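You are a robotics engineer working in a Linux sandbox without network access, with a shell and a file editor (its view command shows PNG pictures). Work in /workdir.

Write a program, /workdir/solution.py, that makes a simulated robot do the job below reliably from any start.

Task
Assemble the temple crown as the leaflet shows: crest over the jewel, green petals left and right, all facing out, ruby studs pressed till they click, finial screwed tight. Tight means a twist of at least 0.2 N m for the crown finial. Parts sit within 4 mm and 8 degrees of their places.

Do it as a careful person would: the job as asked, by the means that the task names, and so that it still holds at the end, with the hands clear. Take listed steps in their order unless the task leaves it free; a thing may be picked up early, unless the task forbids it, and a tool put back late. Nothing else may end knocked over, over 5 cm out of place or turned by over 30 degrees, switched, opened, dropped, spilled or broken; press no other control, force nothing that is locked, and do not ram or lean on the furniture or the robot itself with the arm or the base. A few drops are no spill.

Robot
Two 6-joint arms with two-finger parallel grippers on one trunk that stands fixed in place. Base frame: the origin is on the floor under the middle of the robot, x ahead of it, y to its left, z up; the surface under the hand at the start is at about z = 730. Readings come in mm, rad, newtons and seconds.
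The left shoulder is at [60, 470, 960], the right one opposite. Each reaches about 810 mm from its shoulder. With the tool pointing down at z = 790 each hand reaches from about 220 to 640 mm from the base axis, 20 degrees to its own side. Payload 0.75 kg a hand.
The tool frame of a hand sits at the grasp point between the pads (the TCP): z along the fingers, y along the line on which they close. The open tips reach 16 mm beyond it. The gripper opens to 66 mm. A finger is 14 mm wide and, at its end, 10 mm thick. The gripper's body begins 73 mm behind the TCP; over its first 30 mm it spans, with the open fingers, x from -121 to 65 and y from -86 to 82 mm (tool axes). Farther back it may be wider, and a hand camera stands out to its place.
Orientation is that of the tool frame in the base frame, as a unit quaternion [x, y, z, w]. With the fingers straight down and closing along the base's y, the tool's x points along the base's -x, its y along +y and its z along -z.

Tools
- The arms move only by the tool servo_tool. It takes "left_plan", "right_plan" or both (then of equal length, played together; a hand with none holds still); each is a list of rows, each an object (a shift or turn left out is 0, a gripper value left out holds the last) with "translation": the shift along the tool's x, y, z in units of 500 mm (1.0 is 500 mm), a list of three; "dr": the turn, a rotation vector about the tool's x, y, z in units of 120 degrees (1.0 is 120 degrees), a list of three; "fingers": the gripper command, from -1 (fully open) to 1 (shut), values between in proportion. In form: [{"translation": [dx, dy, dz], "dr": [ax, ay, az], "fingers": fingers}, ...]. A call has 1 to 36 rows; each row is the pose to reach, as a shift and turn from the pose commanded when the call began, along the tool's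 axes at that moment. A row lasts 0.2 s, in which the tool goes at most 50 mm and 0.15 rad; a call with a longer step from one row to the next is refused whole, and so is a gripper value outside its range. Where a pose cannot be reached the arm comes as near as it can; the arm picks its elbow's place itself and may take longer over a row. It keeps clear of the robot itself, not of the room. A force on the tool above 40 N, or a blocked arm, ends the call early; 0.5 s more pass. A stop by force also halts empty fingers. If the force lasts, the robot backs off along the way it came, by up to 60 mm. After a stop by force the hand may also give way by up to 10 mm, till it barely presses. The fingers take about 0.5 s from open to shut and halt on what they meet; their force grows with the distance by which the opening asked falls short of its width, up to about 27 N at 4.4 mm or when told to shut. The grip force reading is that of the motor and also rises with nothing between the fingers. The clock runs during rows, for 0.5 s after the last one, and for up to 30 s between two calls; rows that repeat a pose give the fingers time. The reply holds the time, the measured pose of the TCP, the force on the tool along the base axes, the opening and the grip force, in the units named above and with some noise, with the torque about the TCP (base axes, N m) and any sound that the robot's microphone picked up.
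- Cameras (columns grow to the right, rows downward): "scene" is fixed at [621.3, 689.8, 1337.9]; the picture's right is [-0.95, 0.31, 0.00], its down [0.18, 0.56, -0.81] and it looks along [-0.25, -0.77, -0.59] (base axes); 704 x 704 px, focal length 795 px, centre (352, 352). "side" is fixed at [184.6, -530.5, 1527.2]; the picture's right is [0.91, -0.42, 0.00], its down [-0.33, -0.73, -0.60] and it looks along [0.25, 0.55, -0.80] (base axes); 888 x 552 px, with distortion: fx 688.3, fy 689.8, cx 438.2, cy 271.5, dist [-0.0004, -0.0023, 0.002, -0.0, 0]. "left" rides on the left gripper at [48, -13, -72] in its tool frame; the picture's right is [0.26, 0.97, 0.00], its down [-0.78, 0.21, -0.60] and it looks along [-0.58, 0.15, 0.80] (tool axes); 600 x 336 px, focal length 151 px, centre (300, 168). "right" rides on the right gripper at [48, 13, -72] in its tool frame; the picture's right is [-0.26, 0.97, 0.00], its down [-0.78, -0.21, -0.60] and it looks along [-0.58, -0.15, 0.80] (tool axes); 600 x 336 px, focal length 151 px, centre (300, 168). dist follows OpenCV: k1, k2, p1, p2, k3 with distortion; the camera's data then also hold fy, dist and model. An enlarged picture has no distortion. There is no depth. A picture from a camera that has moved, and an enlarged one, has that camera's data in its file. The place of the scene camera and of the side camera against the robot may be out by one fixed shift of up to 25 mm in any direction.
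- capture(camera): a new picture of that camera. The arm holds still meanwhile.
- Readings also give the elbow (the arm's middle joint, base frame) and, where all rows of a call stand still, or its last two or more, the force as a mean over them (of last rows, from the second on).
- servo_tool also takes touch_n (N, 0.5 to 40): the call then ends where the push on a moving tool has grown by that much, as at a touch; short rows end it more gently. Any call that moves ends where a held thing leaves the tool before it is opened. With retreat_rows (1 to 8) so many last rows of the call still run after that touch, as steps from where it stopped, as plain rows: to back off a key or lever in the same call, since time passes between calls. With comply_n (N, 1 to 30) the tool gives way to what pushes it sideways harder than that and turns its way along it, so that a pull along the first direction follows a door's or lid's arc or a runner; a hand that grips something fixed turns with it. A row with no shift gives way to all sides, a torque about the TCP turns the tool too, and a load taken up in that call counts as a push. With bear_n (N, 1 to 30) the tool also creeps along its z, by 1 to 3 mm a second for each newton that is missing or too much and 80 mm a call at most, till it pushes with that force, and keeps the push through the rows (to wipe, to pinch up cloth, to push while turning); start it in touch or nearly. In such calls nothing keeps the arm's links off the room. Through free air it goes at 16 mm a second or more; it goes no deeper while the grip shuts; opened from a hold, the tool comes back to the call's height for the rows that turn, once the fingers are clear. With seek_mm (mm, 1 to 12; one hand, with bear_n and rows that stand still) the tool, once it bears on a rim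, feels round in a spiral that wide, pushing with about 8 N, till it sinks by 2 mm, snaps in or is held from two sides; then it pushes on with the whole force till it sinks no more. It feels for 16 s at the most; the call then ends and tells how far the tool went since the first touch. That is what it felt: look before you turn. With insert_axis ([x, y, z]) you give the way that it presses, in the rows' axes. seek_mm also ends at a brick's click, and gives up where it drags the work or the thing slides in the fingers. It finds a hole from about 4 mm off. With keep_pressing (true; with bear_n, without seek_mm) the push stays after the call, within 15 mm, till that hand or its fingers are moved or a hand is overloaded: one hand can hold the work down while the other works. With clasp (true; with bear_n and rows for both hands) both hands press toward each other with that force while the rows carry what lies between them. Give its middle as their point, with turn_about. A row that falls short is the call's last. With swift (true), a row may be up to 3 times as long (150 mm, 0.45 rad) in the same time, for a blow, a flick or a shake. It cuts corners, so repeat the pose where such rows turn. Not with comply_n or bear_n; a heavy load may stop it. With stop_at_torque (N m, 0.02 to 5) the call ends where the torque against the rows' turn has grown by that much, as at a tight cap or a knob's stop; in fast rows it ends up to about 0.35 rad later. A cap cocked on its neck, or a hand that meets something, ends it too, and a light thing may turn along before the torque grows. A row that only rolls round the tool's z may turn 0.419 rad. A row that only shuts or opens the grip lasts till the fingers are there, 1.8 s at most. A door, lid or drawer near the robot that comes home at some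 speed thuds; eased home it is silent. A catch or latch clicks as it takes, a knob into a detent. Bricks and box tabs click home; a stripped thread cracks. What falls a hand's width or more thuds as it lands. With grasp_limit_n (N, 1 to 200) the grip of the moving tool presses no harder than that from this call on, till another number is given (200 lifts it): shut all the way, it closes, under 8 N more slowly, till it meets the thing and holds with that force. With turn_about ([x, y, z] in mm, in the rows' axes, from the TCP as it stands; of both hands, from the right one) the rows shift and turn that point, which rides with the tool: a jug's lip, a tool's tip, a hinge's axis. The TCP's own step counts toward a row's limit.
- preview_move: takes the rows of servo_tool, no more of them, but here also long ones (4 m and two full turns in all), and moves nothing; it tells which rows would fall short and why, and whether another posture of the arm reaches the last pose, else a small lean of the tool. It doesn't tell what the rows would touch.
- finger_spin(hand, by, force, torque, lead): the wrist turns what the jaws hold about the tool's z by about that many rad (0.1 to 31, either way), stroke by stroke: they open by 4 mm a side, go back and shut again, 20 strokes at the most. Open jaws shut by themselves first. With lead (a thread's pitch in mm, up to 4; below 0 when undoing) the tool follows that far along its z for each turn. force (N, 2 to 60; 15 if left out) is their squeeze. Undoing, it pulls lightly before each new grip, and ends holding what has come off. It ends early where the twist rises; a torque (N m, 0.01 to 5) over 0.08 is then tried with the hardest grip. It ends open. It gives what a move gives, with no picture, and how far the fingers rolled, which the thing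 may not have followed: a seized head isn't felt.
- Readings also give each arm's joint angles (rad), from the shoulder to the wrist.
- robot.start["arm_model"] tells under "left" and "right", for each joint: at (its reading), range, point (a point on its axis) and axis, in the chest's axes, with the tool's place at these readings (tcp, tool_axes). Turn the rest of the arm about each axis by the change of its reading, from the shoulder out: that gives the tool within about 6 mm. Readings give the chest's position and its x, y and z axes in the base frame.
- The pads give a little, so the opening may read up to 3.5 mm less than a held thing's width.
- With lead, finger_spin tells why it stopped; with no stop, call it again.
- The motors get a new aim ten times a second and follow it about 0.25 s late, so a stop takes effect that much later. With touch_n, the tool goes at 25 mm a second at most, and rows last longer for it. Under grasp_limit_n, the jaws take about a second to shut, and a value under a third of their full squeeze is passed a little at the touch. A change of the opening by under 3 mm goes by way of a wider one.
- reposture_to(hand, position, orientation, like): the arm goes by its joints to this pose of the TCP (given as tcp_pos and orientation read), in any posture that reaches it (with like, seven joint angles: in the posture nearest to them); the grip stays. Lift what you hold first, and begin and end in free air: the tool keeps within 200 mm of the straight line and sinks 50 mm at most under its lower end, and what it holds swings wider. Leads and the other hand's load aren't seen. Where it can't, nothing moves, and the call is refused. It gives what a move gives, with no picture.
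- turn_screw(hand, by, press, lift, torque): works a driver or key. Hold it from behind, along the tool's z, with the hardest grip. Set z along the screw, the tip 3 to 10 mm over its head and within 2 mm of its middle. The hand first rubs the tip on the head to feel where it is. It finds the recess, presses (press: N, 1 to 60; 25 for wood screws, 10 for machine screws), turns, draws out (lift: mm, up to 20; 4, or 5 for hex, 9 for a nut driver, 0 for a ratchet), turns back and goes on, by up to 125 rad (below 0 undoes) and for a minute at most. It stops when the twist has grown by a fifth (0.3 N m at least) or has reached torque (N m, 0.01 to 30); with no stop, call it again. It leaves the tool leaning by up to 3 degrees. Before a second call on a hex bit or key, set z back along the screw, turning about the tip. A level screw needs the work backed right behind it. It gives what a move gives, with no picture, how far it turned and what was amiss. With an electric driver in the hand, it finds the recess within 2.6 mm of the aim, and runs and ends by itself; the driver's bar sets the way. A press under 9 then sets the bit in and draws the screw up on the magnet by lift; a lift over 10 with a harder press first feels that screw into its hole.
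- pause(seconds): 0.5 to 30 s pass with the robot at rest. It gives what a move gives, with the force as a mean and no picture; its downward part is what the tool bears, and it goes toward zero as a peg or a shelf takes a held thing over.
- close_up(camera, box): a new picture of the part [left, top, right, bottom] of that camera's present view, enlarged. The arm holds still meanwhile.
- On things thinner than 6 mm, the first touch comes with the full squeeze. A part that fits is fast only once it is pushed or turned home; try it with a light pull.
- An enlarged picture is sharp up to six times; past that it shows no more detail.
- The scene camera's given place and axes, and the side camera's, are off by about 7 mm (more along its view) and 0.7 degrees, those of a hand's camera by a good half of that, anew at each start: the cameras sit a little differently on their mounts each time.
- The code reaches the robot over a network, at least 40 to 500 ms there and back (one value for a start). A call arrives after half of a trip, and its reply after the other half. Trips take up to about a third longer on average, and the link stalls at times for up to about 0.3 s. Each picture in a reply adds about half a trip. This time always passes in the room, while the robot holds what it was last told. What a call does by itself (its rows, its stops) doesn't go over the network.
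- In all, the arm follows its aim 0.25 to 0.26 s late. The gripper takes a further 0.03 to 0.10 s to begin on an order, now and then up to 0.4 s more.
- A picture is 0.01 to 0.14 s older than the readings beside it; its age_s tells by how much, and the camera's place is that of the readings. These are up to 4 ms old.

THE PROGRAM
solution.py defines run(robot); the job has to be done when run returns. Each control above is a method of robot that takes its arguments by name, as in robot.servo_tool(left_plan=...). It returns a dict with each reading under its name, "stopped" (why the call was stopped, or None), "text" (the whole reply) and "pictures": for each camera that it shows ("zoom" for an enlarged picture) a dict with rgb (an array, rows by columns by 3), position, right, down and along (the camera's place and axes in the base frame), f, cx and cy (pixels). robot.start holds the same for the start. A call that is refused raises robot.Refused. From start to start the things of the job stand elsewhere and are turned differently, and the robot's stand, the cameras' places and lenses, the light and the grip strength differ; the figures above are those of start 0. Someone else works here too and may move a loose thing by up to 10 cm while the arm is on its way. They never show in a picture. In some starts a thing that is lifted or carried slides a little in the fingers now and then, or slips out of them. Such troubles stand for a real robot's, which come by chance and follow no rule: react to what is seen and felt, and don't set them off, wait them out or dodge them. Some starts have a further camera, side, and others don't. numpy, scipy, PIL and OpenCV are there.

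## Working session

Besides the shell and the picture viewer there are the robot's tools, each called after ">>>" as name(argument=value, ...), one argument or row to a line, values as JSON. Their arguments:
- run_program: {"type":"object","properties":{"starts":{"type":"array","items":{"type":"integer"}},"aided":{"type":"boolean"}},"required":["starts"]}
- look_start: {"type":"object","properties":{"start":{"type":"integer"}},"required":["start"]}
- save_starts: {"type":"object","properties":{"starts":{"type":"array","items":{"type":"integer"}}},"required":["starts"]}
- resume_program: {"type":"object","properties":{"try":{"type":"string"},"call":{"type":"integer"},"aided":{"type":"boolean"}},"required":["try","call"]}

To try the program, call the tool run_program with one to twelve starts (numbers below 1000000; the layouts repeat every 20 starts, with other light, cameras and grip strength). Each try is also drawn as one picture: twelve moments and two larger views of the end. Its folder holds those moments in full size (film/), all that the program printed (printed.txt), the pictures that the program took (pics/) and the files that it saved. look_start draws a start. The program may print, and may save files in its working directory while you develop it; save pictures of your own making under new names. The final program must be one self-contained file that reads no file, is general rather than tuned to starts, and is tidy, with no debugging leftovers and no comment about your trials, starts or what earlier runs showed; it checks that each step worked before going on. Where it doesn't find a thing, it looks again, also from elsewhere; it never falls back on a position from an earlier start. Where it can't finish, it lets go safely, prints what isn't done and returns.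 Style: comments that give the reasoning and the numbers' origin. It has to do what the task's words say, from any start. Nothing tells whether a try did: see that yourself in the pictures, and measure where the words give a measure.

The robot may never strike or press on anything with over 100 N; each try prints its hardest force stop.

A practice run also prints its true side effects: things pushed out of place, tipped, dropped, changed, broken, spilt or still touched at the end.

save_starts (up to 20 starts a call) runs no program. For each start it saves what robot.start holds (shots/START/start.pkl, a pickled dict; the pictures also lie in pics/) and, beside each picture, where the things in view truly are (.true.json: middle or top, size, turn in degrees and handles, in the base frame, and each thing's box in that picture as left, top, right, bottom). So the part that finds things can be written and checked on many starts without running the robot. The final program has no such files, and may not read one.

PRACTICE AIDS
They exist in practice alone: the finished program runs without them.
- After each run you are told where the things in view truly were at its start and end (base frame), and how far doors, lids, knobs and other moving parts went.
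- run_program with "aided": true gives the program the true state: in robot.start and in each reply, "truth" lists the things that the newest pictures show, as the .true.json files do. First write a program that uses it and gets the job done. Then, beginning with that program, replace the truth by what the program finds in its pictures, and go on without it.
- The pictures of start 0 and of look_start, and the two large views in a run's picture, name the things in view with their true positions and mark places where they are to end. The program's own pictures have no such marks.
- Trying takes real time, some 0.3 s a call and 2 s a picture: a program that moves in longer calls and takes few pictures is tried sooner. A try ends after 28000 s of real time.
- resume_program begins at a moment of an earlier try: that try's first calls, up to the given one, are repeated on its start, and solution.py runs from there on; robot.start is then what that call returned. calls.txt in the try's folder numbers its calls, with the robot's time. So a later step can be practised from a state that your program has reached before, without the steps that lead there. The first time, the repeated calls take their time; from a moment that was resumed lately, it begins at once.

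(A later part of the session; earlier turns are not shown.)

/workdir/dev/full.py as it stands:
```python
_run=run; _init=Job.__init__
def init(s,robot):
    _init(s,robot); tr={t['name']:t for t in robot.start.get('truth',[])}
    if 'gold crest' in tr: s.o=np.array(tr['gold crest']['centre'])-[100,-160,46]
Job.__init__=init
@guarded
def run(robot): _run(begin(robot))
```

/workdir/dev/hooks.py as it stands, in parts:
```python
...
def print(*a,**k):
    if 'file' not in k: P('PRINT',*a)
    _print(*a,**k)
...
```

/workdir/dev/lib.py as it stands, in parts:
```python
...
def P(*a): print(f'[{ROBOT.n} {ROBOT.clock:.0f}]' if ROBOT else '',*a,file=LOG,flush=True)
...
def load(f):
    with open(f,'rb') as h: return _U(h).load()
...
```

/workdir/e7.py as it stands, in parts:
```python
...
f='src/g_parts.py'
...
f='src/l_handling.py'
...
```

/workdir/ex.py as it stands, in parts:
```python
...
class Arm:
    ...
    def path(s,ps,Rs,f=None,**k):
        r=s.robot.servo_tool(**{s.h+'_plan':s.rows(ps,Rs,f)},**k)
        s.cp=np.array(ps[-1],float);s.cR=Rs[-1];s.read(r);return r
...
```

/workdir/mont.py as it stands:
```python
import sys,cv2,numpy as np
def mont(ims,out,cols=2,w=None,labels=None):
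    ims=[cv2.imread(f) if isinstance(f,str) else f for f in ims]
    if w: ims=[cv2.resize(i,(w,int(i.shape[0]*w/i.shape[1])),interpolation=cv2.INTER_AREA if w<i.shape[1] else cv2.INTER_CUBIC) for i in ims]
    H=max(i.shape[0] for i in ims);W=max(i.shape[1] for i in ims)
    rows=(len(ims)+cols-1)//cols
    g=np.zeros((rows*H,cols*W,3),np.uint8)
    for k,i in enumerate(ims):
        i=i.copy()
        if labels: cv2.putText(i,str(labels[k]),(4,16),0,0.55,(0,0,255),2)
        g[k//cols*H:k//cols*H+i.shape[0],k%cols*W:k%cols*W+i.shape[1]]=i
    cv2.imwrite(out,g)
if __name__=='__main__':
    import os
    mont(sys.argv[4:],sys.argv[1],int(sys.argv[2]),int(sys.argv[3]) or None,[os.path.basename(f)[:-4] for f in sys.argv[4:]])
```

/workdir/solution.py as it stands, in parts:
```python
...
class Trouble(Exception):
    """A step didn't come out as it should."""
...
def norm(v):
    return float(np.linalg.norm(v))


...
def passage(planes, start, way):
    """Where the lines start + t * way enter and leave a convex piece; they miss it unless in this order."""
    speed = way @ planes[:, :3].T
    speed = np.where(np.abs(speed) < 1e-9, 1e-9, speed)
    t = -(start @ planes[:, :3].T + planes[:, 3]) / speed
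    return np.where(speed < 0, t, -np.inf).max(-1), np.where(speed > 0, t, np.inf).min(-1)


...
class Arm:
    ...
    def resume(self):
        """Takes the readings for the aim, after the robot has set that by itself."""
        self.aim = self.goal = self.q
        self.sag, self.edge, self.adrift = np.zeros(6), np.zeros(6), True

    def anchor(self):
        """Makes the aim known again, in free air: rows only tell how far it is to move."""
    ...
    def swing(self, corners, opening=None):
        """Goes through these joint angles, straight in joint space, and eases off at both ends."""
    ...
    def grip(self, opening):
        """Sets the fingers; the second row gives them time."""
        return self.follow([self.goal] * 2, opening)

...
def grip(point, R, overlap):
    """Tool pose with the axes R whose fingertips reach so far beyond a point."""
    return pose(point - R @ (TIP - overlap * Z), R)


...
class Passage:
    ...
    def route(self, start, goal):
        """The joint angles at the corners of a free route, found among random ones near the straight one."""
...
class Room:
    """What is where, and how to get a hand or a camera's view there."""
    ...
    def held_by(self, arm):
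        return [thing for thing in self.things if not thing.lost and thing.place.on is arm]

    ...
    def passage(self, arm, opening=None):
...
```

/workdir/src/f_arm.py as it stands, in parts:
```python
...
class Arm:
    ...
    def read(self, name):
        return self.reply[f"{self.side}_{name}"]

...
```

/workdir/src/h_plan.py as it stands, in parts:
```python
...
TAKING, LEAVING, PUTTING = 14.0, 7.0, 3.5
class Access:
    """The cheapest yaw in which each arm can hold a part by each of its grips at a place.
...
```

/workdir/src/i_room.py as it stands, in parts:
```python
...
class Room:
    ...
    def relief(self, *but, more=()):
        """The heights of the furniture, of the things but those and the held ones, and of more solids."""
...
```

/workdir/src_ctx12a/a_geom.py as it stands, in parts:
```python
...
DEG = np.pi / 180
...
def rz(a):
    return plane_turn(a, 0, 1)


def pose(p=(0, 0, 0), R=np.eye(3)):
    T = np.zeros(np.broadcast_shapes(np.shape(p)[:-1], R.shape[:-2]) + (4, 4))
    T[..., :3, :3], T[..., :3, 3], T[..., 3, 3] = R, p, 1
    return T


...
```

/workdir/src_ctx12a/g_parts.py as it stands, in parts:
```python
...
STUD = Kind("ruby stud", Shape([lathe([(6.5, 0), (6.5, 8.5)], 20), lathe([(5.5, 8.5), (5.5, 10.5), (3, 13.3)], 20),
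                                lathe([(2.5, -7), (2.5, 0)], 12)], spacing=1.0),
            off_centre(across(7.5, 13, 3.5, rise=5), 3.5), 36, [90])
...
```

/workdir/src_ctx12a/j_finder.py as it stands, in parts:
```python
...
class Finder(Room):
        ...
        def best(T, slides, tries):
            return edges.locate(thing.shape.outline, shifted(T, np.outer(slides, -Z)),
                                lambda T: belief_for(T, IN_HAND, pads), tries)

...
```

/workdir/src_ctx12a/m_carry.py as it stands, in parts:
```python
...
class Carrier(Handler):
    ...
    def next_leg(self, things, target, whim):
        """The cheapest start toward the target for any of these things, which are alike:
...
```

```bash
cd /workdir; for r in runs/024_start* runs/025_start*; do echo -n "$r: "; grep "DONE" $r/log.txt | sed -E 's/.*base \[ *([-0-9.]+) +([-0-9.]+) *\] ([-0-9.]+).*/\1,\2,\3/' | awk -F, '{printf "%.0f/%.0f ", sqrt($1*$1+$2*$2), $3}'; echo; done; cat src/j_finder.py
```

```text
runs/024_start60: 0/0 1/-0 1/-0 1/-1 1/-1 1/-1 1/-1 2/-1 2/-1 2/-1 2/-1 2/-1 2/-1 2/-1 2/-1 2/-1 2/-1 4/-0 3/-0 
runs/024_start61: 0/0 0/1 0/1 2/1 2/0 1/0 1/-0 0/-1 0/-0 0/-0 0/-0 1/-0 1/-0 0/-1 1/-0 0/-0 0/-0 5/-0 5/-0 
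runs/024_start62: 0/0 1/-0 1/-0 1/-0 1/-0 1/-0 0/-0 1/-0 1/-0 0/-0 1/-0 0/-0 1/-0 1/-0 1/-0 1/-0 1/-0 4/-0 4/-0 
runs/024_start64: 0/0 0/-0 0/-0 1/-0 0/-0 0/-0 0/-0 1/-0 2/-0 1/-0 1/-0 2/-0 0/-0 2/-0 1/-0 1/-0 2/-0 3/-1 3/-1 
runs/024_start65: 0/-0 1/-0 1/-0 1/1 1/1 1/1 1/1 2/1 3/0 2/0 2/1 2/1 2/0 2/0 3/0 2/1 3/9 2/-0 2/-0 
runs/024_start68: 0/0 1/1 1/1 1/1 1/1 1/1 1/1 1/0 1/1 1/1 1/1 1/1 1/1 1/0 1/1 1/1 1/1 5/-2 5/-1 
runs/024_start70: 0/0 0/-0 0/0 0/0 0/0 0/0 0/-0 1/-1 2/-1 1/-1 2/-1 1/-1 1/-1 1/-2 2/-1 1/-1 1/-1 2/-2 1/-2 
runs/024_start72: 0/-0 0/-0 0/0 0/-0 1/-0 1/-0 1/-0 1/-1 1/-1 1/-1 1/-1 1/-1 0/-0 1/-0 1/-0 1/-0 1/-0 3/-1 3/-1 
runs/024_start74: 0/-0 0/-0 0/0 0/0 0/0 0/0 0/-0 0/0 0/-0 1/-0 0/0 1/0 1/-0 0/-0 0/-0 0/-0 0/-0 0/-2 1/-2 
runs/024_start75: 0/1 1/1 1/1 1/0 1/0 1/1 1/0 2/1 1/0 1/0 1/1 1/1 1/0 1/1 1/1 1/1 1/1 3/-2 2/-2 
runs/024_start78: 0/0 0/0 4/-2 4/-3 5/-3 4/-3 5/-3 5/-3 4/-3 5/-3 6/-3 5/-3 5/-3 5/-3 5/-3 5/-3 5/-2 6/-3 6/-3 
runs/024_start79: 0/-0 1/-0 1/-1 1/-1 1/-1 1/-1 1/-1 2/-1 2/-1 1/-1 0/-1 1/-1 1/-1 1/-1 1/-1 0/-1 0/-1 4/-3 4/-3 
runs/025_start3: 
# ---------------------------------------------------------------------------------------------
# Measuring things whose places are roughly known
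# ---------------------------------------------------------------------------------------------

# Of an outline in the right place 0.7 to 0.95 lies on edges, and of one in a wrong place under 0.45.
# The crown's many edges hide one another: it gives from 0.47 where it is, and up to 0.33 elsewhere.
SURE_FIT, GOOD_FIT, FAIR_FIT, SOME_FIT, CROWN_FIT = 0.66, 0.6, 0.56, 0.48, 0.38
# The fingers centre and square what they hold; it can slide, and swing about their closing line.
IN_HAND = belief([2, 0.6, 2], [1.5, 4, 1.5])
ON_THE_MAT = belief([3, 3, 0.1], [0.05, 0.05, 3])
ON_THE_SPINDLE = belief([0.6, 0.6, 0.2], [0.1, 0.1, 4])


def grid(x, y, step):
    """Points on the level 0, in rows along y."""
    return np.stack(np.meshgrid(np.arange(*x, step), np.arange(*y, step), [0.0], indexing="ij"), -1)[:, :, 0]


def around(T, mm, degrees, step):
    """Poses on a level with T, shifted and turned about the upright by up to so much."""
    turns = pose(T[:3, 3], rz(np.arange(-degrees, degrees + 0.1, step) * DEG) @ T[:3, :3])
    return shifted(turns, grid((-mm, mm + 0.1), (-mm, mm + 0.1), step).reshape(-1, 1, 3)).reshape(-1, 4, 4)


def at_rest(T):
    """Information for a part that rests at about this pose: on level ground its height and tilt are known."""
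    level = abs(T[2, 2]) > np.cos(2 * DEG)
    return belief([4, 4, 0.3], [0.3, 0.3, 8]) if level else belief([4, 4, 2], 6)


def joint_outline(things):
    """The outline of things that move as one, in the frame of the first."""
    seats = [inv(things[0].T) @ thing.T for thing in things]
    known = {}

    def outline(eye):
        key = (eye / (0.03 * norm(eye))).round().tobytes()  # it hardly changes within two degrees
        if key not in known:
            parts = []
            for thing, seat in zip(things, seats):
                E = placed(seat, thing.shape.outline(apply(inv(seat), eye)))
                for other, other_seat in zip(things, seats):
                    if other is not thing:
                        E = E[~other.shape.hides(other_seat, eye, E[:, :3])]
                parts.append(E)
            known[key] = np.vstack(parts)
        return known[key]

    return outline


def turn_to_holes(T, views):
    """The turn that brings the holes of a wide tier at the pose T onto the dark spots of its shoulder;
    0 unless three of them show clearly."""
    radii = STUD_CIRCLE + np.arange(-2, 2.1, 0.5)
    ring = apply(T, radii[:, None, None] * heading(np.arange(360) * DEG) + WIDE_SHOULDER * Z)
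    middle, darkness = ring.mean(0) + Z, []
    for view in views:
        light = np.log(sample(view.rgb, view.project(ring)).mean((0, 2)) + 8)
        light[~view.shows(middle) | WIDE_TIER.shape.hides(T, view.eye, middle)] = np.nan
        # A hole spans 13 degrees, and is darker by 0.15 at least than the shoulder on either side.
        before, within, after = (np.mean([np.roll(light, k) for k in span], 0)
                                 for span in (range(-14, -6), range(-4, 5), range(7, 15)))
        darkness.append((np.minimum(before, after) - within).reshape(6, 60))
    count = np.isfinite(darkness).sum((0, 1))
    score = np.nansum(darkness, (0, 1)) / (count + 1)
    best = score.argmax()
    return (best - 30) * DEG if score[best] > 0.15 and count[best] >= 3 else 0.0


class Finder(Room):
    """Keeps the poses of the things true to the pictures."""

    def with_riders(self, carrier):
        return [carrier] + [thing for thing in self.things if not thing.lost and thing.rides_on(carrier)]

    def crown(self):
        return self.with_riders(self.base)

    def seek(self, things, views, poses, step, prior, tries=2):
        """The best of these poses for things that move as one; of two that look alike, the nearer."""
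        way = np.linalg.norm(gap(things[0].T, poses) * [1, 1, 1, 20, 20, 20], axis=1)
        edges = Edges(views, things[0].middle, step, things)
        return edges.locate(joint_outline(things), poses, prior, tries, 0.03 * way / max(way.max(), 1))

    def update(self, thing, T, views):
        """Notes a measured pose.  A bare wide tier's outline fits at nearly any yaw, so its holes settle that."""
        turn = turn_to_holes(T, views) if thing.kind is WIDE_TIER and len(self.with_riders(thing)) == 1 else 0
        thing.move(T @ pose(R=rz(turn)) if abs(turn) > 4 * DEG else T)

    def measure_crown(self, views):
        """Follows the base, which slides on the mat, and the wide tier, which turns on the spindle."""
        fit = self.seek(self.crown(), views, around(self.base.T, 10, 10, 2.0), 2.0, lambda T: ON_THE_MAT, 1)
        if fit.sought < 60:
            return
        if fit.share < CROWN_FIT:
            self.base.lost = True
            raise Trouble("the base isn't where it was")
        self.base.move(fit.T)
        for tier in [thing for thing in self.crown() if thing.kind is WIDE_TIER]:
            fit = self.seek(self.with_riders(tier), views, around(tier.T, 0, 8, 2.0), 1.2, lambda T: ON_THE_SPINDLE, 1)
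            if fit.sought > 60 and fit.share > CROWN_FIT:
                self.update(tier, fit.T, views)

    def measure_in_hand(self, arm, thing, views, suspect=False):
        """Finds how the thing sits in the fingers; False if the views leave that in doubt.

        It may have slid down at any time.  That it has swung about the closing line is only considered
        where there is reason to: from the hand's camera, which sees a leaf's edge, any swing fits."""
        pads = arm.tool @ pose(TIP - 4 * Z)
        edges = Edges(views, thing.middle, 2.0, [thing])

        def best(T, slides, tries):
            return edges.locate(thing.shape.outline, shifted(T, np.outer(slides, -Z)),
                                lambda T: belief_for(T, IN_HAND, pads), tries)

        def merit(fit):
            return fit.hits * fit.share

        fit, others = best(thing.T, [0], 1), [best(thing.T, np.arange(-4, 13, 1.5), 2)]
        if suspect or fit.share < SURE_FIT:
            swings = pads @ pose(R=ry(np.arange(-48, 49, 8) * DEG)) @ inv(pads) @ thing.T
            others += [best(T, range(-2, 7, 2), 1) for T in swings]
        if max(map(merit, others)) > 1.25 * merit(fit):  # among many poses, one fits a little better by chance
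            fit = max(others, key=merit)
        if fit.sought > 20 and fit.share > SOME_FIT:
            self.update(thing, fit.T, views)
        return fit.sought > 20 and fit.share > FAIR_FIT

    def seen_in_place(self, thing, views, enough=SOME_FIT):
        """Whether the views show a plugged-in thing in its place; None if that place is out of sight."""
        if thing.kind is STUD:
            # Its gold hardly stands out on a wooden rack.  The log of red over green is up to 0.5 on
            # wood and metal, and from 0.63 on a ruby, but for the facets that glint.
            P = apply(thing.T, RUBY)
            reds = np.concatenate([view.tints(P[None])[0, view.shows(P, [thing]), 0] for view in views])
            if len(reds) > 3 and np.percentile(reds, 70) > 0.57:
                return True
        # The halo is so tall that the 2 degrees of play in its slot come to 4 mm at its top.
        poses = thing.T @ pose(R=ry(np.array([0, -2, 2] if thing.kind is HALO else [0]) * DEG))
        fit = max((verdict(views, thing.shape.outline, T, [thing]) for T in poses), key=lambda fit: fit.share)
        self.noted_verdict(thing, fit, views)  # DEV
        return fit.share > enough if fit.sought > 20 else None

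    def is_there(self, thing, views):
        if thing.rides_on(self.base):
            self.measure_crown(views)
        return self.seen_in_place(thing, views)

    def confirm(self, arm, thing):
        """Looks whether the thing is there, before taking it.  One that is plugged in is where its place
        is, so only the others are measured: a leaf that shows its edge gives a worse pose than its rack."""
        view = self.look_close(arm, thing.middle, 1.5 * thing.shape.radius + (40 if thing.rides_on(self.base) else 15))
        self.note([view], thing)  # DEV
        if thing.rides_on(self.base):
            self.measure_crown([view])
        if thing.place.depth:
            there = self.seen_in_place(thing, [view], 0.36)
        else:
            if isinstance(thing.place.on, Arm):
                poses = np.vstack([around(shifted(thing.T, z * Z), 6, 0, 2.0) for z in range(-10, 5, 2)])
                fit = self.seek([thing], [view], poses, 2.0, lambda T: belief(3, 4))
            else:
                poses = around(thing.T, 10, 0 if len(thing.kind.turns) == 36 and abs(thing.T[2, 2]) > 0.5 else 10, 2.0)
                fit = self.seek([thing], [view], poses, 2.0, lambda T: belief([3, 3, 0.5], [1, 1, 3]))
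            there = fit.share > SOME_FIT if fit.sought > 20 else None
            if there:
                self.update(thing, fit.T, [view])
        if not there and there is not None:  # where the fingers hide it, they will tell
            thing.lost = not isinstance(thing.place.on, Arm)
            raise Trouble(f"the {thing.kind.name} isn't where it should be")
```

View /workdir/runs/026_start94/film.png

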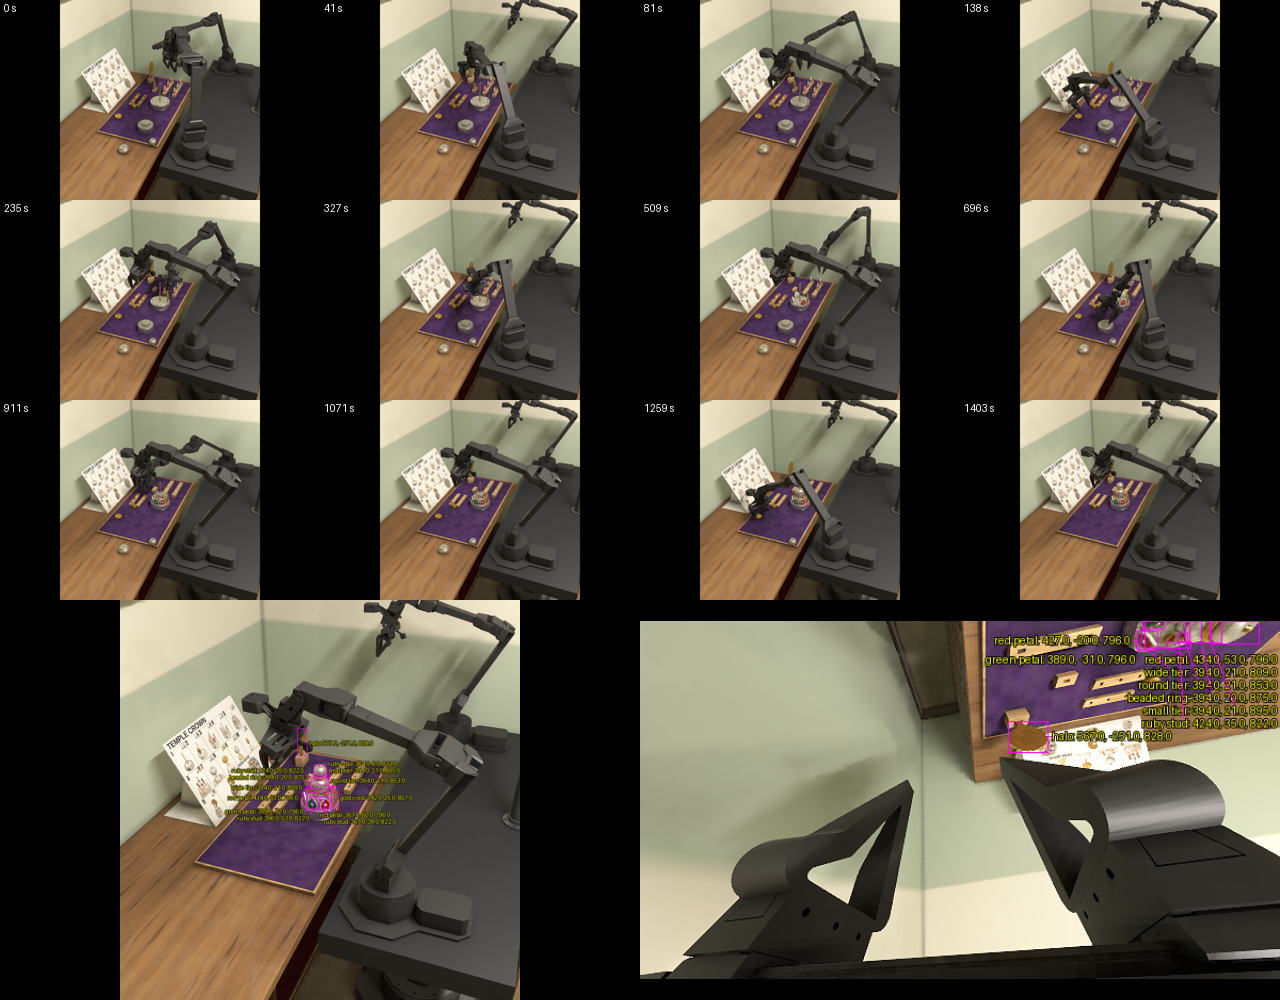

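```bash
cd /workdir; cat > t73.py <<'EOF'
exec(open('/workdir/dev/off.py').read())
np.set_printoptions(precision=2)
for run in sys.argv[1:]:
    cks=sorted(int(f.split('_')[-1][:-4]) for f in glob.glob(f'runs/{run}/ck_*.pkl'))
    for n in cks:
        J=load(f'runs/{run}/ck_{n}.pkl'); J.chosen=lambda b:setattr(J,'best',b)
        todo=[(k,p) for k,p in J.steps if p not in J.mounted]
        if not todo: continue
        kind,place=todo[0]
        spare=[t for t in J.things if t.kind is kind and t not in J.mounted.values()][:1]
        out=[]; t0=time.time()
        for dx,dy,a in ((0,0,0),(6,6,7),(6,-6,-7),(6,6,-7),(6,-6,7),(-6,6,7),(-6,-6,-7)):
            J.base.place.seat=pose([dx,dy,0],rz(a*DEG))
            try:
                r=J.next_leg(spare,place,0); out.append(f'{J.best[0]:5.1f}{r[1].side[0]}')
            except Trouble as e: out.append('  XXX ')
        print(run,f'{kind.name:12s}',place.seat[:3,3].round(),*out,f'{time.time()-t0:.0f}s',flush=True)
EOF
(python3 t73.py 024_start74 024_start61 024_start72 > t73a.txt 2>&1 &) ; timeout 560 python3 t73.py 024_start60 024_start65 > t73b.txt 2>&1; cat t73a.txt t73b.txt | cut -c1-130
```

```text
024_start74 red petal    [37. 37. 36.]   8.2r   8.1r   7.8r   8.0r   7.9r   8.3r   8.0r 3s
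024_start74 red petal    [-37.  37.  36.]   2.3r   2.3r   2.3r   2.3r   2.3r   2.3r   2.3r 3s
024_start74 red petal    [ 37. -37.  36.]   1.3r   1.0r   1.2r   1.0r   1.2r   1.2r   1.3r 2s
024_start74 red petal    [-37. -37.  36.]   1.1r   1.2r   1.1r   1.1r   1.1r   1.1r   1.1r 3s
024_start74 green petal  [ 0. 52. 36.]   2.8r   2.1r   7.0r   7.0r   1.4r   1.8r   4.1r 2s
024_start74 green petal  [ -0. -52.  36.]   0.6r   0.6r   0.6r   0.6r   0.7r   0.6r   0.6r 3s
024_start74 wide tier    [ 0.  0. 36.]   0.6l   0.6l   0.6l   0.6l   0.6l   0.6l   0.6l 4s
024_start74 ruby stud    [29. 16. 38.]   XXX    XXX    XXX    XXX    XXX    XXX    XXX  102s
024_start74 ruby stud    [ 0. 33. 38.]  10.9r  17.7l  10.8r  10.6r  16.7l  15.7l  11.0r 5s
024_start74 ruby stud    [-29.  16.  38.]   2.9r   2.8r   2.3r   2.2r   2.9r   2.8r   2.5r 3s
024_start74 ruby stud    [-29. -17.  38.]   6.9r  13.3r   6.1r   6.8r  12.8r  12.7r   5.6r 5s
024_start74 ruby stud    [ -0. -33.  38.]   2.8l   1.9l   4.1l   3.4l   2.4l   1.5l   3.4l 3s
024_start74 ruby stud    [ 29. -17.  38.]   2.0l   2.0l   2.0l   2.0l   2.0l   2.0l   2.0l 3s
024_start74 round tier   [ 0.  0. 92.]  17.2l  17.3l  17.2l  17.3l  17.2l  17.3l  17.2l 50s
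024_start74 beaded ring  [  0.   0. 124.]  -0.0l  -0.0l  -0.0l  -0.0l  -0.0l  -0.0l  -0.0l 3s
024_start74 small tier   [  0.   0. 137.]   0.1l   0.1l   0.1l   0.1l   0.1l   0.1l   0.1l 3s
024_start74 finial       [  0.   0. 164.]   8.6l   8.3l  19.4l   8.3l  19.4l   7.0l   9.0l 14s
024_start74 halo         [52.  0. 36.]   6.3r   6.8r   6.0r   6.3r   6.5r   6.5r   5.9r 5s
024_start61 red petal    [37. 37. 36.]   8.6r   8.5r   3.9r   8.5r   8.4r   8.6r   2.4r 3s
024_start61 red petal    [-37.  37.  36.]   1.4l   1.4l   1.4l   1.4l   1.4l   1.4l   1.4l 4s
024_start61 red petal    [ 37. -37.  36.]   1.5r   1.4r   1.3r   1.0r   1.7r   1.6r   1.3r 3s
024_start61 red petal    [-37. -37.  36.]   2.3r   2.3r   2.4r   2.6r   2.3r   2.3r   2.3r 3s
024_start61 green petal  [ 0. 52. 36.]   2.0r   1.8r   2.7r   4.2l   1.5r   1.7r   2.4r 2s
024_start61 green petal  [ -0. -52.  36.]   0.6r   0.6r   0.6r   0.6r   1.0r   0.6r   0.6r 2s
024_start60 red petal    [37. 37. 36.]   7.9r   7.8r   7.9r   8.0r   7.6r   7.8r   3.0r 3s
024_start60 red petal    [-37.  37.  36.]   2.3r   2.3r   2.3r   2.3r   2.3r   2.3r   2.3r 3s
024_start60 red petal    [ 37. -37.  36.]   1.4r   1.1r   1.4r   1.2r   1.2r   1.3r   1.5r 2s
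024_start60 red petal    [-37. -37.  36.]   0.6r   0.7r   0.6r   0.6r   0.6r   0.6r   0.6r 2s
024_start60 green petal  [ 0. 52. 36.]   0.8r   0.8r   1.1r   1.5r   0.8r   0.8r   0.9r 2s
024_start60 green petal  [ -0. -52.  36.]   0.6r   0.6r   0.6r   0.6r   0.7r   0.6r   0.6r 3s
024_start60 wide tier    [ 0.  0. 36.]   0.6l   0.6l   0.6l   0.6l   0.7l   0.6l   0.6l 4s
024_start60 ruby stud    [29. 16. 38.]   6.2r   7.2r  11.9r   XXX    6.1r   6.4r  10.7r 21s
024_start60 ruby stud    [ 0. 33. 38.]   5.8r   5.8r   5.8r   5.8r   5.8r   5.8r   5.8r 3s
024_start60 ruby stud    [-29.  16.  38.]   2.8r   2.2r   3.3r   3.3r   2.2r   2.2r   3.3r 4s
024_start60 ruby stud    [-29. -17.  38.]   4.6r   6.5r   3.7r   4.0r   5.6r   5.4r   3.3r 5s
024_start60 ruby stud    [ -0. -33.  38.]   5.6l   5.4l  13.3l  11.4l   5.9l   4.1l  11.3l 4s
024_start60 ruby stud    [ 29. -17.  38.]   1.9l   2.9l   2.7l   2.9l   2.9l   2.9l   2.7l 3s
024_start60 round tier   [ 0.  0. 92.]   0.1l   0.1l   0.3l   0.1l   0.2l   0.0l   0.2l 3s
024_start60 beaded ring  [  0.   0. 124.]   0.0l   0.0l   0.2l   0.0l   0.2l  -0.0l   0.0l 3s
024_start60 small tier   [  0.   0. 137.]  -0.0l  -0.0l   0.2l  -0.0l   0.2l  -0.0l   0.0l 4s
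024_start60 finial       [  0.   0. 164.]  27.3l  22.3l  13.4l  25.5l  15.2l  27.6l  17.3l 95s
024_start60 halo         [52.  0. 36.]   2.0r   6.1r   1.8r   2.0r   3.1r   3.1r   1.1r 2s
024_start65 red petal    [37. 37. 36.]   1.1r   1.2r   1.1r   1.1r   1.2r   1.2r   1.1r 2s
024_start65 red petal    [-37.  37.  36.]   3.6r   3.8r   3.4r   3.3r   4.0r   3.9r   3.4r 2s
024_start65 red petal    [ 37. -37.  36.]   2.4r   2.8r   2.3r   2.4r   2.5r   2.5r   2.3r 3s
024_start65 red petal    [-37. -37.  36.]   2.2r   2.2r   2.2r   2.2r   2.2r   2.2r   2.2r 3s
024_start65 green petal  [ 0. 52. 36.]   1.9r   3.1r   1.7r   2.1r   2.0r   2.1r   1.5r 2s
024_start65 green petal  [ -0. -52.  36.]   0.6r   0.7r   0.6r   0.6r   1.0r   0.7r   0.6r 2s
024_start65 wide tier    [ 0.  0. 36.]   0.6l   0.6l   0.6l   0.6l   0.6l   0.6l   0.6l 3s
024_start65 ruby stud    [29. 16. 38.]  -0.0r  -0.1r   0.3r   0.4r  -0.1r  -0.1r   0.5r 3s
024_start65 ruby stud    [ 0. 33. 38.]   1.9r   0.9r   1.9r   1.9r   0.9r   0.9r   1.9r 4s
024_start65 ruby stud    [-29.  16.  38.]   1.9r   2.0r   2.0r   2.0r   2.0r   2.0r   2.0r 4s
024_start65 ruby stud    [-29. -17.  38.]   0.2r   0.2r   0.2r   0.2r   0.2r   0.2r   0.2r 3s
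024_start65 ruby stud    [ -0. -33.  38.]   0.2r   0.2r   0.3r   0.3r   0.1r   0.1r   0.3r 3s
024_start65 ruby stud    [ 29. -17.  38.]   3.0r   3.4r   2.0r   2.2r   3.6r   3.3r   1.3r 4s
024_start65 round tier   [ 0.  0. 92.]   0.2l   0.2l   0.3l   0.2l   0.3l   0.2l   0.2l 4s
024_start65 beaded ring  [  0.   0. 124.]   0.2l   0.2l   0.2l   0.2l   0.2l   0.2l   0.2l 4s
024_start65 small tier   [  0.   0. 137.]   0.3l   0.3l   0.3l   0.3l   0.3l   0.3l   0.3l 4s
024_start65 finial       [  0.   0. 164.]   5.7l   5.6l   5.6l   5.6l   5.6l   5.5l   5.5l 15s
024_start65 halo         [52.  0. 36.]  -0.4r  -0.3r  -0.4r  -0.4r  -0.4r  -0.4r  -0.4r 3s
```

```bash
cd /workdir; sleep 100; tail -n +25 t73a.txt | cut -c1-130; cat > t74.py <<'EOF'
exec(open('/workdir/dev/off.py').read())
np.set_printoptions(precision=2)
for run in sys.argv[1:]:
    cks=sorted(int(f.split('_')[-1][:-4]) for f in glob.glob(f'runs/{run}/ck_*.pkl'))
    for n in cks:
        J=load(f'runs/{run}/ck_{n}.pkl'); J.chosen=lambda b:setattr(J,'best',b)
        todo=[(k,p) for k,p in J.steps if p not in J.mounted]
        if not todo or todo[0][0] is not STUD: continue
        kind,place=todo[0]
        spare=[t for t in J.things if t.kind is kind and t not in J.mounted.values()]
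        out=[]; t0=time.time()
        for dx,dy,a in ((0,0,0),(6,6,7),(6,-6,-7),(6,6,-7),(6,-6,7),(-6,6,7),(-6,-6,-7)):
            J.base.place.seat=pose([dx,dy,0],rz(a*DEG))
            g=Access(J.arms,J.relief(),kind,place,PUTTING).cost.min(1)
            try:
                r=J.next_leg(spare,place,0); out.append(f'{g[0]:4.0f}/{g[1]:3.0f}>{J.best[0]:4.1f}{r[1].side[0]}')
            except Trouble as e: out.append(f'{g[0]:4.0f}/{g[1]:3.0f}> XXX ')
        print(run[4:],place.seat[:2,3].round(),*out,f'{time.time()-t0:.0f}s',flush=True)
EOF
timeout 450 python3 t74.py 024_start74 024_start60 024_start64 | cut -c1-160
```

```text
024_start61 wide tier    [ 0.  0. 36.]   0.6l   0.6l   0.6l   0.6l   0.6l   0.6l   0.6l 3s
024_start61 ruby stud    [29. 16. 38.]   2.9l   2.9l   1.9l   1.9l   2.9l   3.0l   1.9l 4s
024_start61 ruby stud    [ 0. 33. 38.]   6.7l   7.8l   9.8l   9.8l   5.6r   7.8l   9.8l 6s
024_start61 ruby stud    [-29.  16.  38.]   4.0r   3.0r   4.0r   4.1r   3.0r   3.0r   4.1r 5s
024_start61 ruby stud    [-29. -17.  38.]   1.8r   1.4r   1.9r   1.9r   1.4r   1.4r   2.0r 3s
024_start61 ruby stud    [ -0. -33.  38.]   2.1r   2.7r   1.2r   1.4r   2.2r   2.3r   1.0r 3s
024_start61 ruby stud    [ 29. -17.  38.]   0.8l   0.8l   1.8l   1.8l   0.8l   0.8l   1.8l 3s
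024_start61 round tier   [ 0.  0. 92.]  -0.3l  -0.3l  -0.3l  -0.3l  -0.3l  -0.3l  -0.3l 3s
024_start61 beaded ring  [  0.   0. 124.]  -0.3l  -0.3l  -0.3l  -0.3l  -0.3l  -0.3l  -0.3l 4s
024_start61 small tier   [  0.   0. 137.]  16.4l  16.5l  16.4l  16.5l  16.4l  16.4l  16.4l 30s
024_start61 finial       [  0.   0. 164.]   1.2l   1.2l   1.2l   1.2l   1.2l   1.2l   1.2l 2s
024_start61 halo         [52.  0. 36.]   0.1r   0.3r  -0.0r   0.1r   0.3r   0.3r  -0.0r 2s
024_start72 red petal    [37. 37. 36.]   1.2r   2.1r   0.9r   1.1r   1.4r   1.7r   0.8r 3s
024_start72 red petal    [-37.  37.  36.]   2.4r   2.5r   2.4r   2.4r   2.6r   2.5r   2.4r 2s
024_start72 red petal    [ 37. -37.  36.]   2.5r   2.4r   2.6r   2.5r   2.4r   2.4r   2.3r 2s
024_start72 red petal    [-37. -37.  36.]   0.7r   0.7r   0.7r   0.7r   0.7r   0.7r   0.7r 3s
024_start72 green petal  [ 0. 52. 36.]   1.3r   1.3r   1.3r   1.3r   1.3r   1.3r   1.3r 2s
024_start72 green petal  [ -0. -52.  36.]   0.6r   0.6r   0.6r   0.6r   0.7r   0.6r   0.6r 2s
024_start72 wide tier    [ 0.  0. 36.]   0.4l   0.3l   0.5l   0.3l   0.5l   0.3l   0.3l 3s
024_start72 ruby stud    [29. 16. 38.]   2.5r   2.5r   2.5r   2.6r   2.5r   2.5r   2.5r 3s
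024_start72 ruby stud    [ 0. 33. 38.]   2.5r   2.5r   2.5r   2.5r   2.5r   2.5r   2.5r 4s
024_start72 ruby stud    [-29.  16.  38.]   0.5r   0.5r   0.5r   0.5r   0.5r   0.5r   0.5r 3s
024_start72 ruby stud    [-29. -17.  38.]   1.0r   1.4r   1.9r   2.0r   1.3r   1.3r   1.9r 3s
024_start72 ruby stud    [ -0. -33.  38.]  10.3r  13.3r   9.6r  10.3r  12.3r   8.9l   9.5r 7s
024_start72 ruby stud    [ 29. -17.  38.]   6.0l   5.7l   6.0l   5.0l   5.7l   6.0l   5.0l 3s
024_start72 round tier   [ 0.  0. 92.]   0.6l   0.6l   0.6l   0.6l   0.6l   0.5l   0.6l 3s
start74 [29. 16.]    2/  8> 2.4l    2/  9> 2.6l    2/  8> 2.4l    2/  9> 2.6l    2/  8> 2.4l    2/  9> 2.6l    2/  8> 2.4l 32s
start74 [ 0. 33.]    4/  2> 3.8r    4/  2> 3.8r    4/  4> 5.8r    4/  4> 5.8r    4/  2> 3.8r    4/  2> 3.8r    4/  4> 5.8r 27s
start74 [-29.  16.]    5/ -0> 2.9r    5/ -0> 2.8r   14/ -0> 2.3r    3/ -0> 2.2r  inf/ -0> 2.9r    3/ -0> 2.8r    4/ -0> 2.5r 22s
start74 [-29. -17.]   17/  2> 6.9r   14/ 10>13.3r  inf/  1> 6.1r   21/  2> 6.8r  inf/  4>12.8r    3/  5>12.7r   21/  1> 5.2r 26s
start74 [ -0. -33.]    1/inf> 2.8l    0/inf> 1.9l    1/inf> 4.1l    0/inf> 3.4l    1/inf> 2.4l    0/inf> 1.5l    0/inf> 2.7l 13s
start74 [ 29. -17.]   -0/inf> 2.0l   -0/inf> 2.0l   -0/inf> 2.0l   -0/inf> 2.0l   -0/inf> 2.0l   -0/inf> 2.0l   -0/inf> 2.0l 7s
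start60 [29. 16.]    2/  2> 2.9l    2/  2> 3.2r    2/  2> 4.0l    2/  4> 4.0l    2/  2> 2.7r    2/  2> 2.8r    2/  2> 3.9r 32s
start60 [ 0. 33.]    5/  1> 5.8r    7/  2> 5.8r    6/  2> 5.8r    4/  2> 5.8r    9/  2> 5.8r    5/  2> 5.4r    5/  2> 5.0r 29s
start60 [-29.  16.]  inf/ -0> 2.8r  inf/ -0> 1.9r  inf/ -0> 3.3r  inf/ -0> 3.3r  inf/ -0> 2.2r  inf/ -0> 1.4r  inf/ -0> 2.4r 22s
start60 [-29. -17.]  inf/  0> 4.6r  inf/  1> 6.5r  inf/  0> 3.7r  inf/  1> 4.0r  inf/  0> 5.6r  inf/  0> 5.4r  inf/  0> 3.3r 19s
start60 [ -0. -33.]    3/inf> 5.0l    2/inf> 4.2l   11/ 15>12.7l   10/inf>10.8l    3/inf> 5.0l    1/inf> 2.7l   10/  4>10.5l 14s
start60 [ 29. -17.]   -0/ 14> 1.9l   -0/inf> 2.9l   -0/ 15> 2.7l   -0/inf> 2.9l   -0/  5> 2.9l   -0/ 14> 2.9l   -0/  4> 2.7l 5s
start64 [29. 16.]   -0/ 11> 1.9l   -0/ 21> 0.9l   -0/ 14> 0.9l   -0/inf> 1.1l   -0/  4> 0.9l   -0/ 10> 0.9l   -0/  3> 0.8l 33s
start64 [ 0. 33.]    2/  4> 3.9r    4/  4> 5.5r    2/  4> 5.8r    2/  4> 5.8r    4/  4> 4.6r    4/  4> 4.8r    2/  4> 4.4r 29s
start64 [-29.  16.]    8/  1> 3.8r    8/  2> 5.6r    8/  2> 5.0r    8/  2> 5.6r    9/  2> 5.6r    8/  2> 4.8r    8/  2> 4.7r 23s
start64 [-29. -17.]  inf/ -0> 2.1r  inf/ -0> 2.1r  inf/ -0> 2.1r  inf/ -0> 2.1r  inf/ -0> 2.0r  inf/ -0> 2.0r  inf/ -0> 2.1r 20s
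start64 [ -0. -33.]  inf/  0> 4.4r  inf/  1> 6.2r  inf/ -0> 3.5r  inf/  0> 3.8r  inf/  0> 5.4r  inf/  0> 5.2r  inf/ -0> 3.1r 16s
start64 [ 29. -17.]    3/ 15> 5.5l    2/inf> 5.3l   11/ 15>12.8l   10/inf>11.3l    3/ 17> 5.6l    1/inf> 4.1l   10/  3>11.2l 7s
```

```bash
cd /workdir; cat > dev/drop.py <<'EOF'
PLANS={94:[],114:[('finial',0.3)],106:[('finial',0.7)],100:[('small tier',0.75)],102:[('finial',0.5)],104:[('round tier',0.8)],
 108:[('wide tier',0.5)],115:[('ruby stud',0.4)],117:[('green petal',0.4)],119:[('beaded ring',0.9)],112:[('halo',0.3)],111:[('small tier',0.35),('finial',0.15)]}
_m=re.search(r'start(\d+)',os.getcwd()+' '+os.path.abspath(globals().get('__file__','')))
DROPS=list(PLANS.get(int(_m.group(1)),[])) if _m else None
_travel=Room.travel
def travel(s,arm,q,opening=None):
    global DROPS
    if DROPS is None:
        h=int(abs(np.sum(s.robot.start['pictures']['scene']['rgb'].astype(np.int64)))); DROPS=list(list(PLANS.values())[h%len(PLANS)]); P('no start number',os.getcwd(),DROPS)
    held=s.held_by(arm)
    if held and DROPS and held[0].kind.name==DROPS[0][0]:
        _,frac=DROPS.pop(0)
        if arm.adrift: arm.anchor()
        c=np.vstack([arm.goal,s.passage(arm,opening).route(arm.goal,q)])
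        way=np.r_[0,np.cumsum(np.linalg.norm(np.diff(c,axis=0)[:,:3],axis=1)+1e-9)]; at=frac*way[-1]
        arm.swing(list(c[1:][way[1:]<at])+[np.array([np.interp(at,way,col) for col in c.T])])
        P('FORCED DROP',held[0].kind.name,held[0].middle)
        arm.grip(min(arm.width+16,66)); arm.grip(0); arm.resume()
        raise Trouble('stopped on its way (forced)')
    return _travel(s,arm,q,opening)
Room.travel=travel
CAP=3600; REAL_CAP=130*60
EOF
cat build.sh; ./build.sh dev/lib.py dev/hooks.py dev/drop.py dev/full.py; python3 -c "
import os; os.chdir('/tmp'); exec(open('/workdir/solution.py').read()); print('ok')"
```

```text
#!/bin/bash
# build.sh [tail file]: concatenates the sources (and a development tail) into solution.py; without a tail, hook lines are dropped
cd /workdir
python3 - "$@" <<'P'
import sys,glob
parts=[open(f).read().strip('\n') for f in sorted(glob.glob('src/[a-z]_*.py'))+sys.argv[1:]]
s='\n\n\n'.join(parts)+'\n'
if len(sys.argv)==1: s=''.join(l for l in s.splitlines(True) if not l.rstrip().endswith('# DEV'))
open('solution.py','w').write(s)
P
python3 -m py_compile solution.py
ok
```

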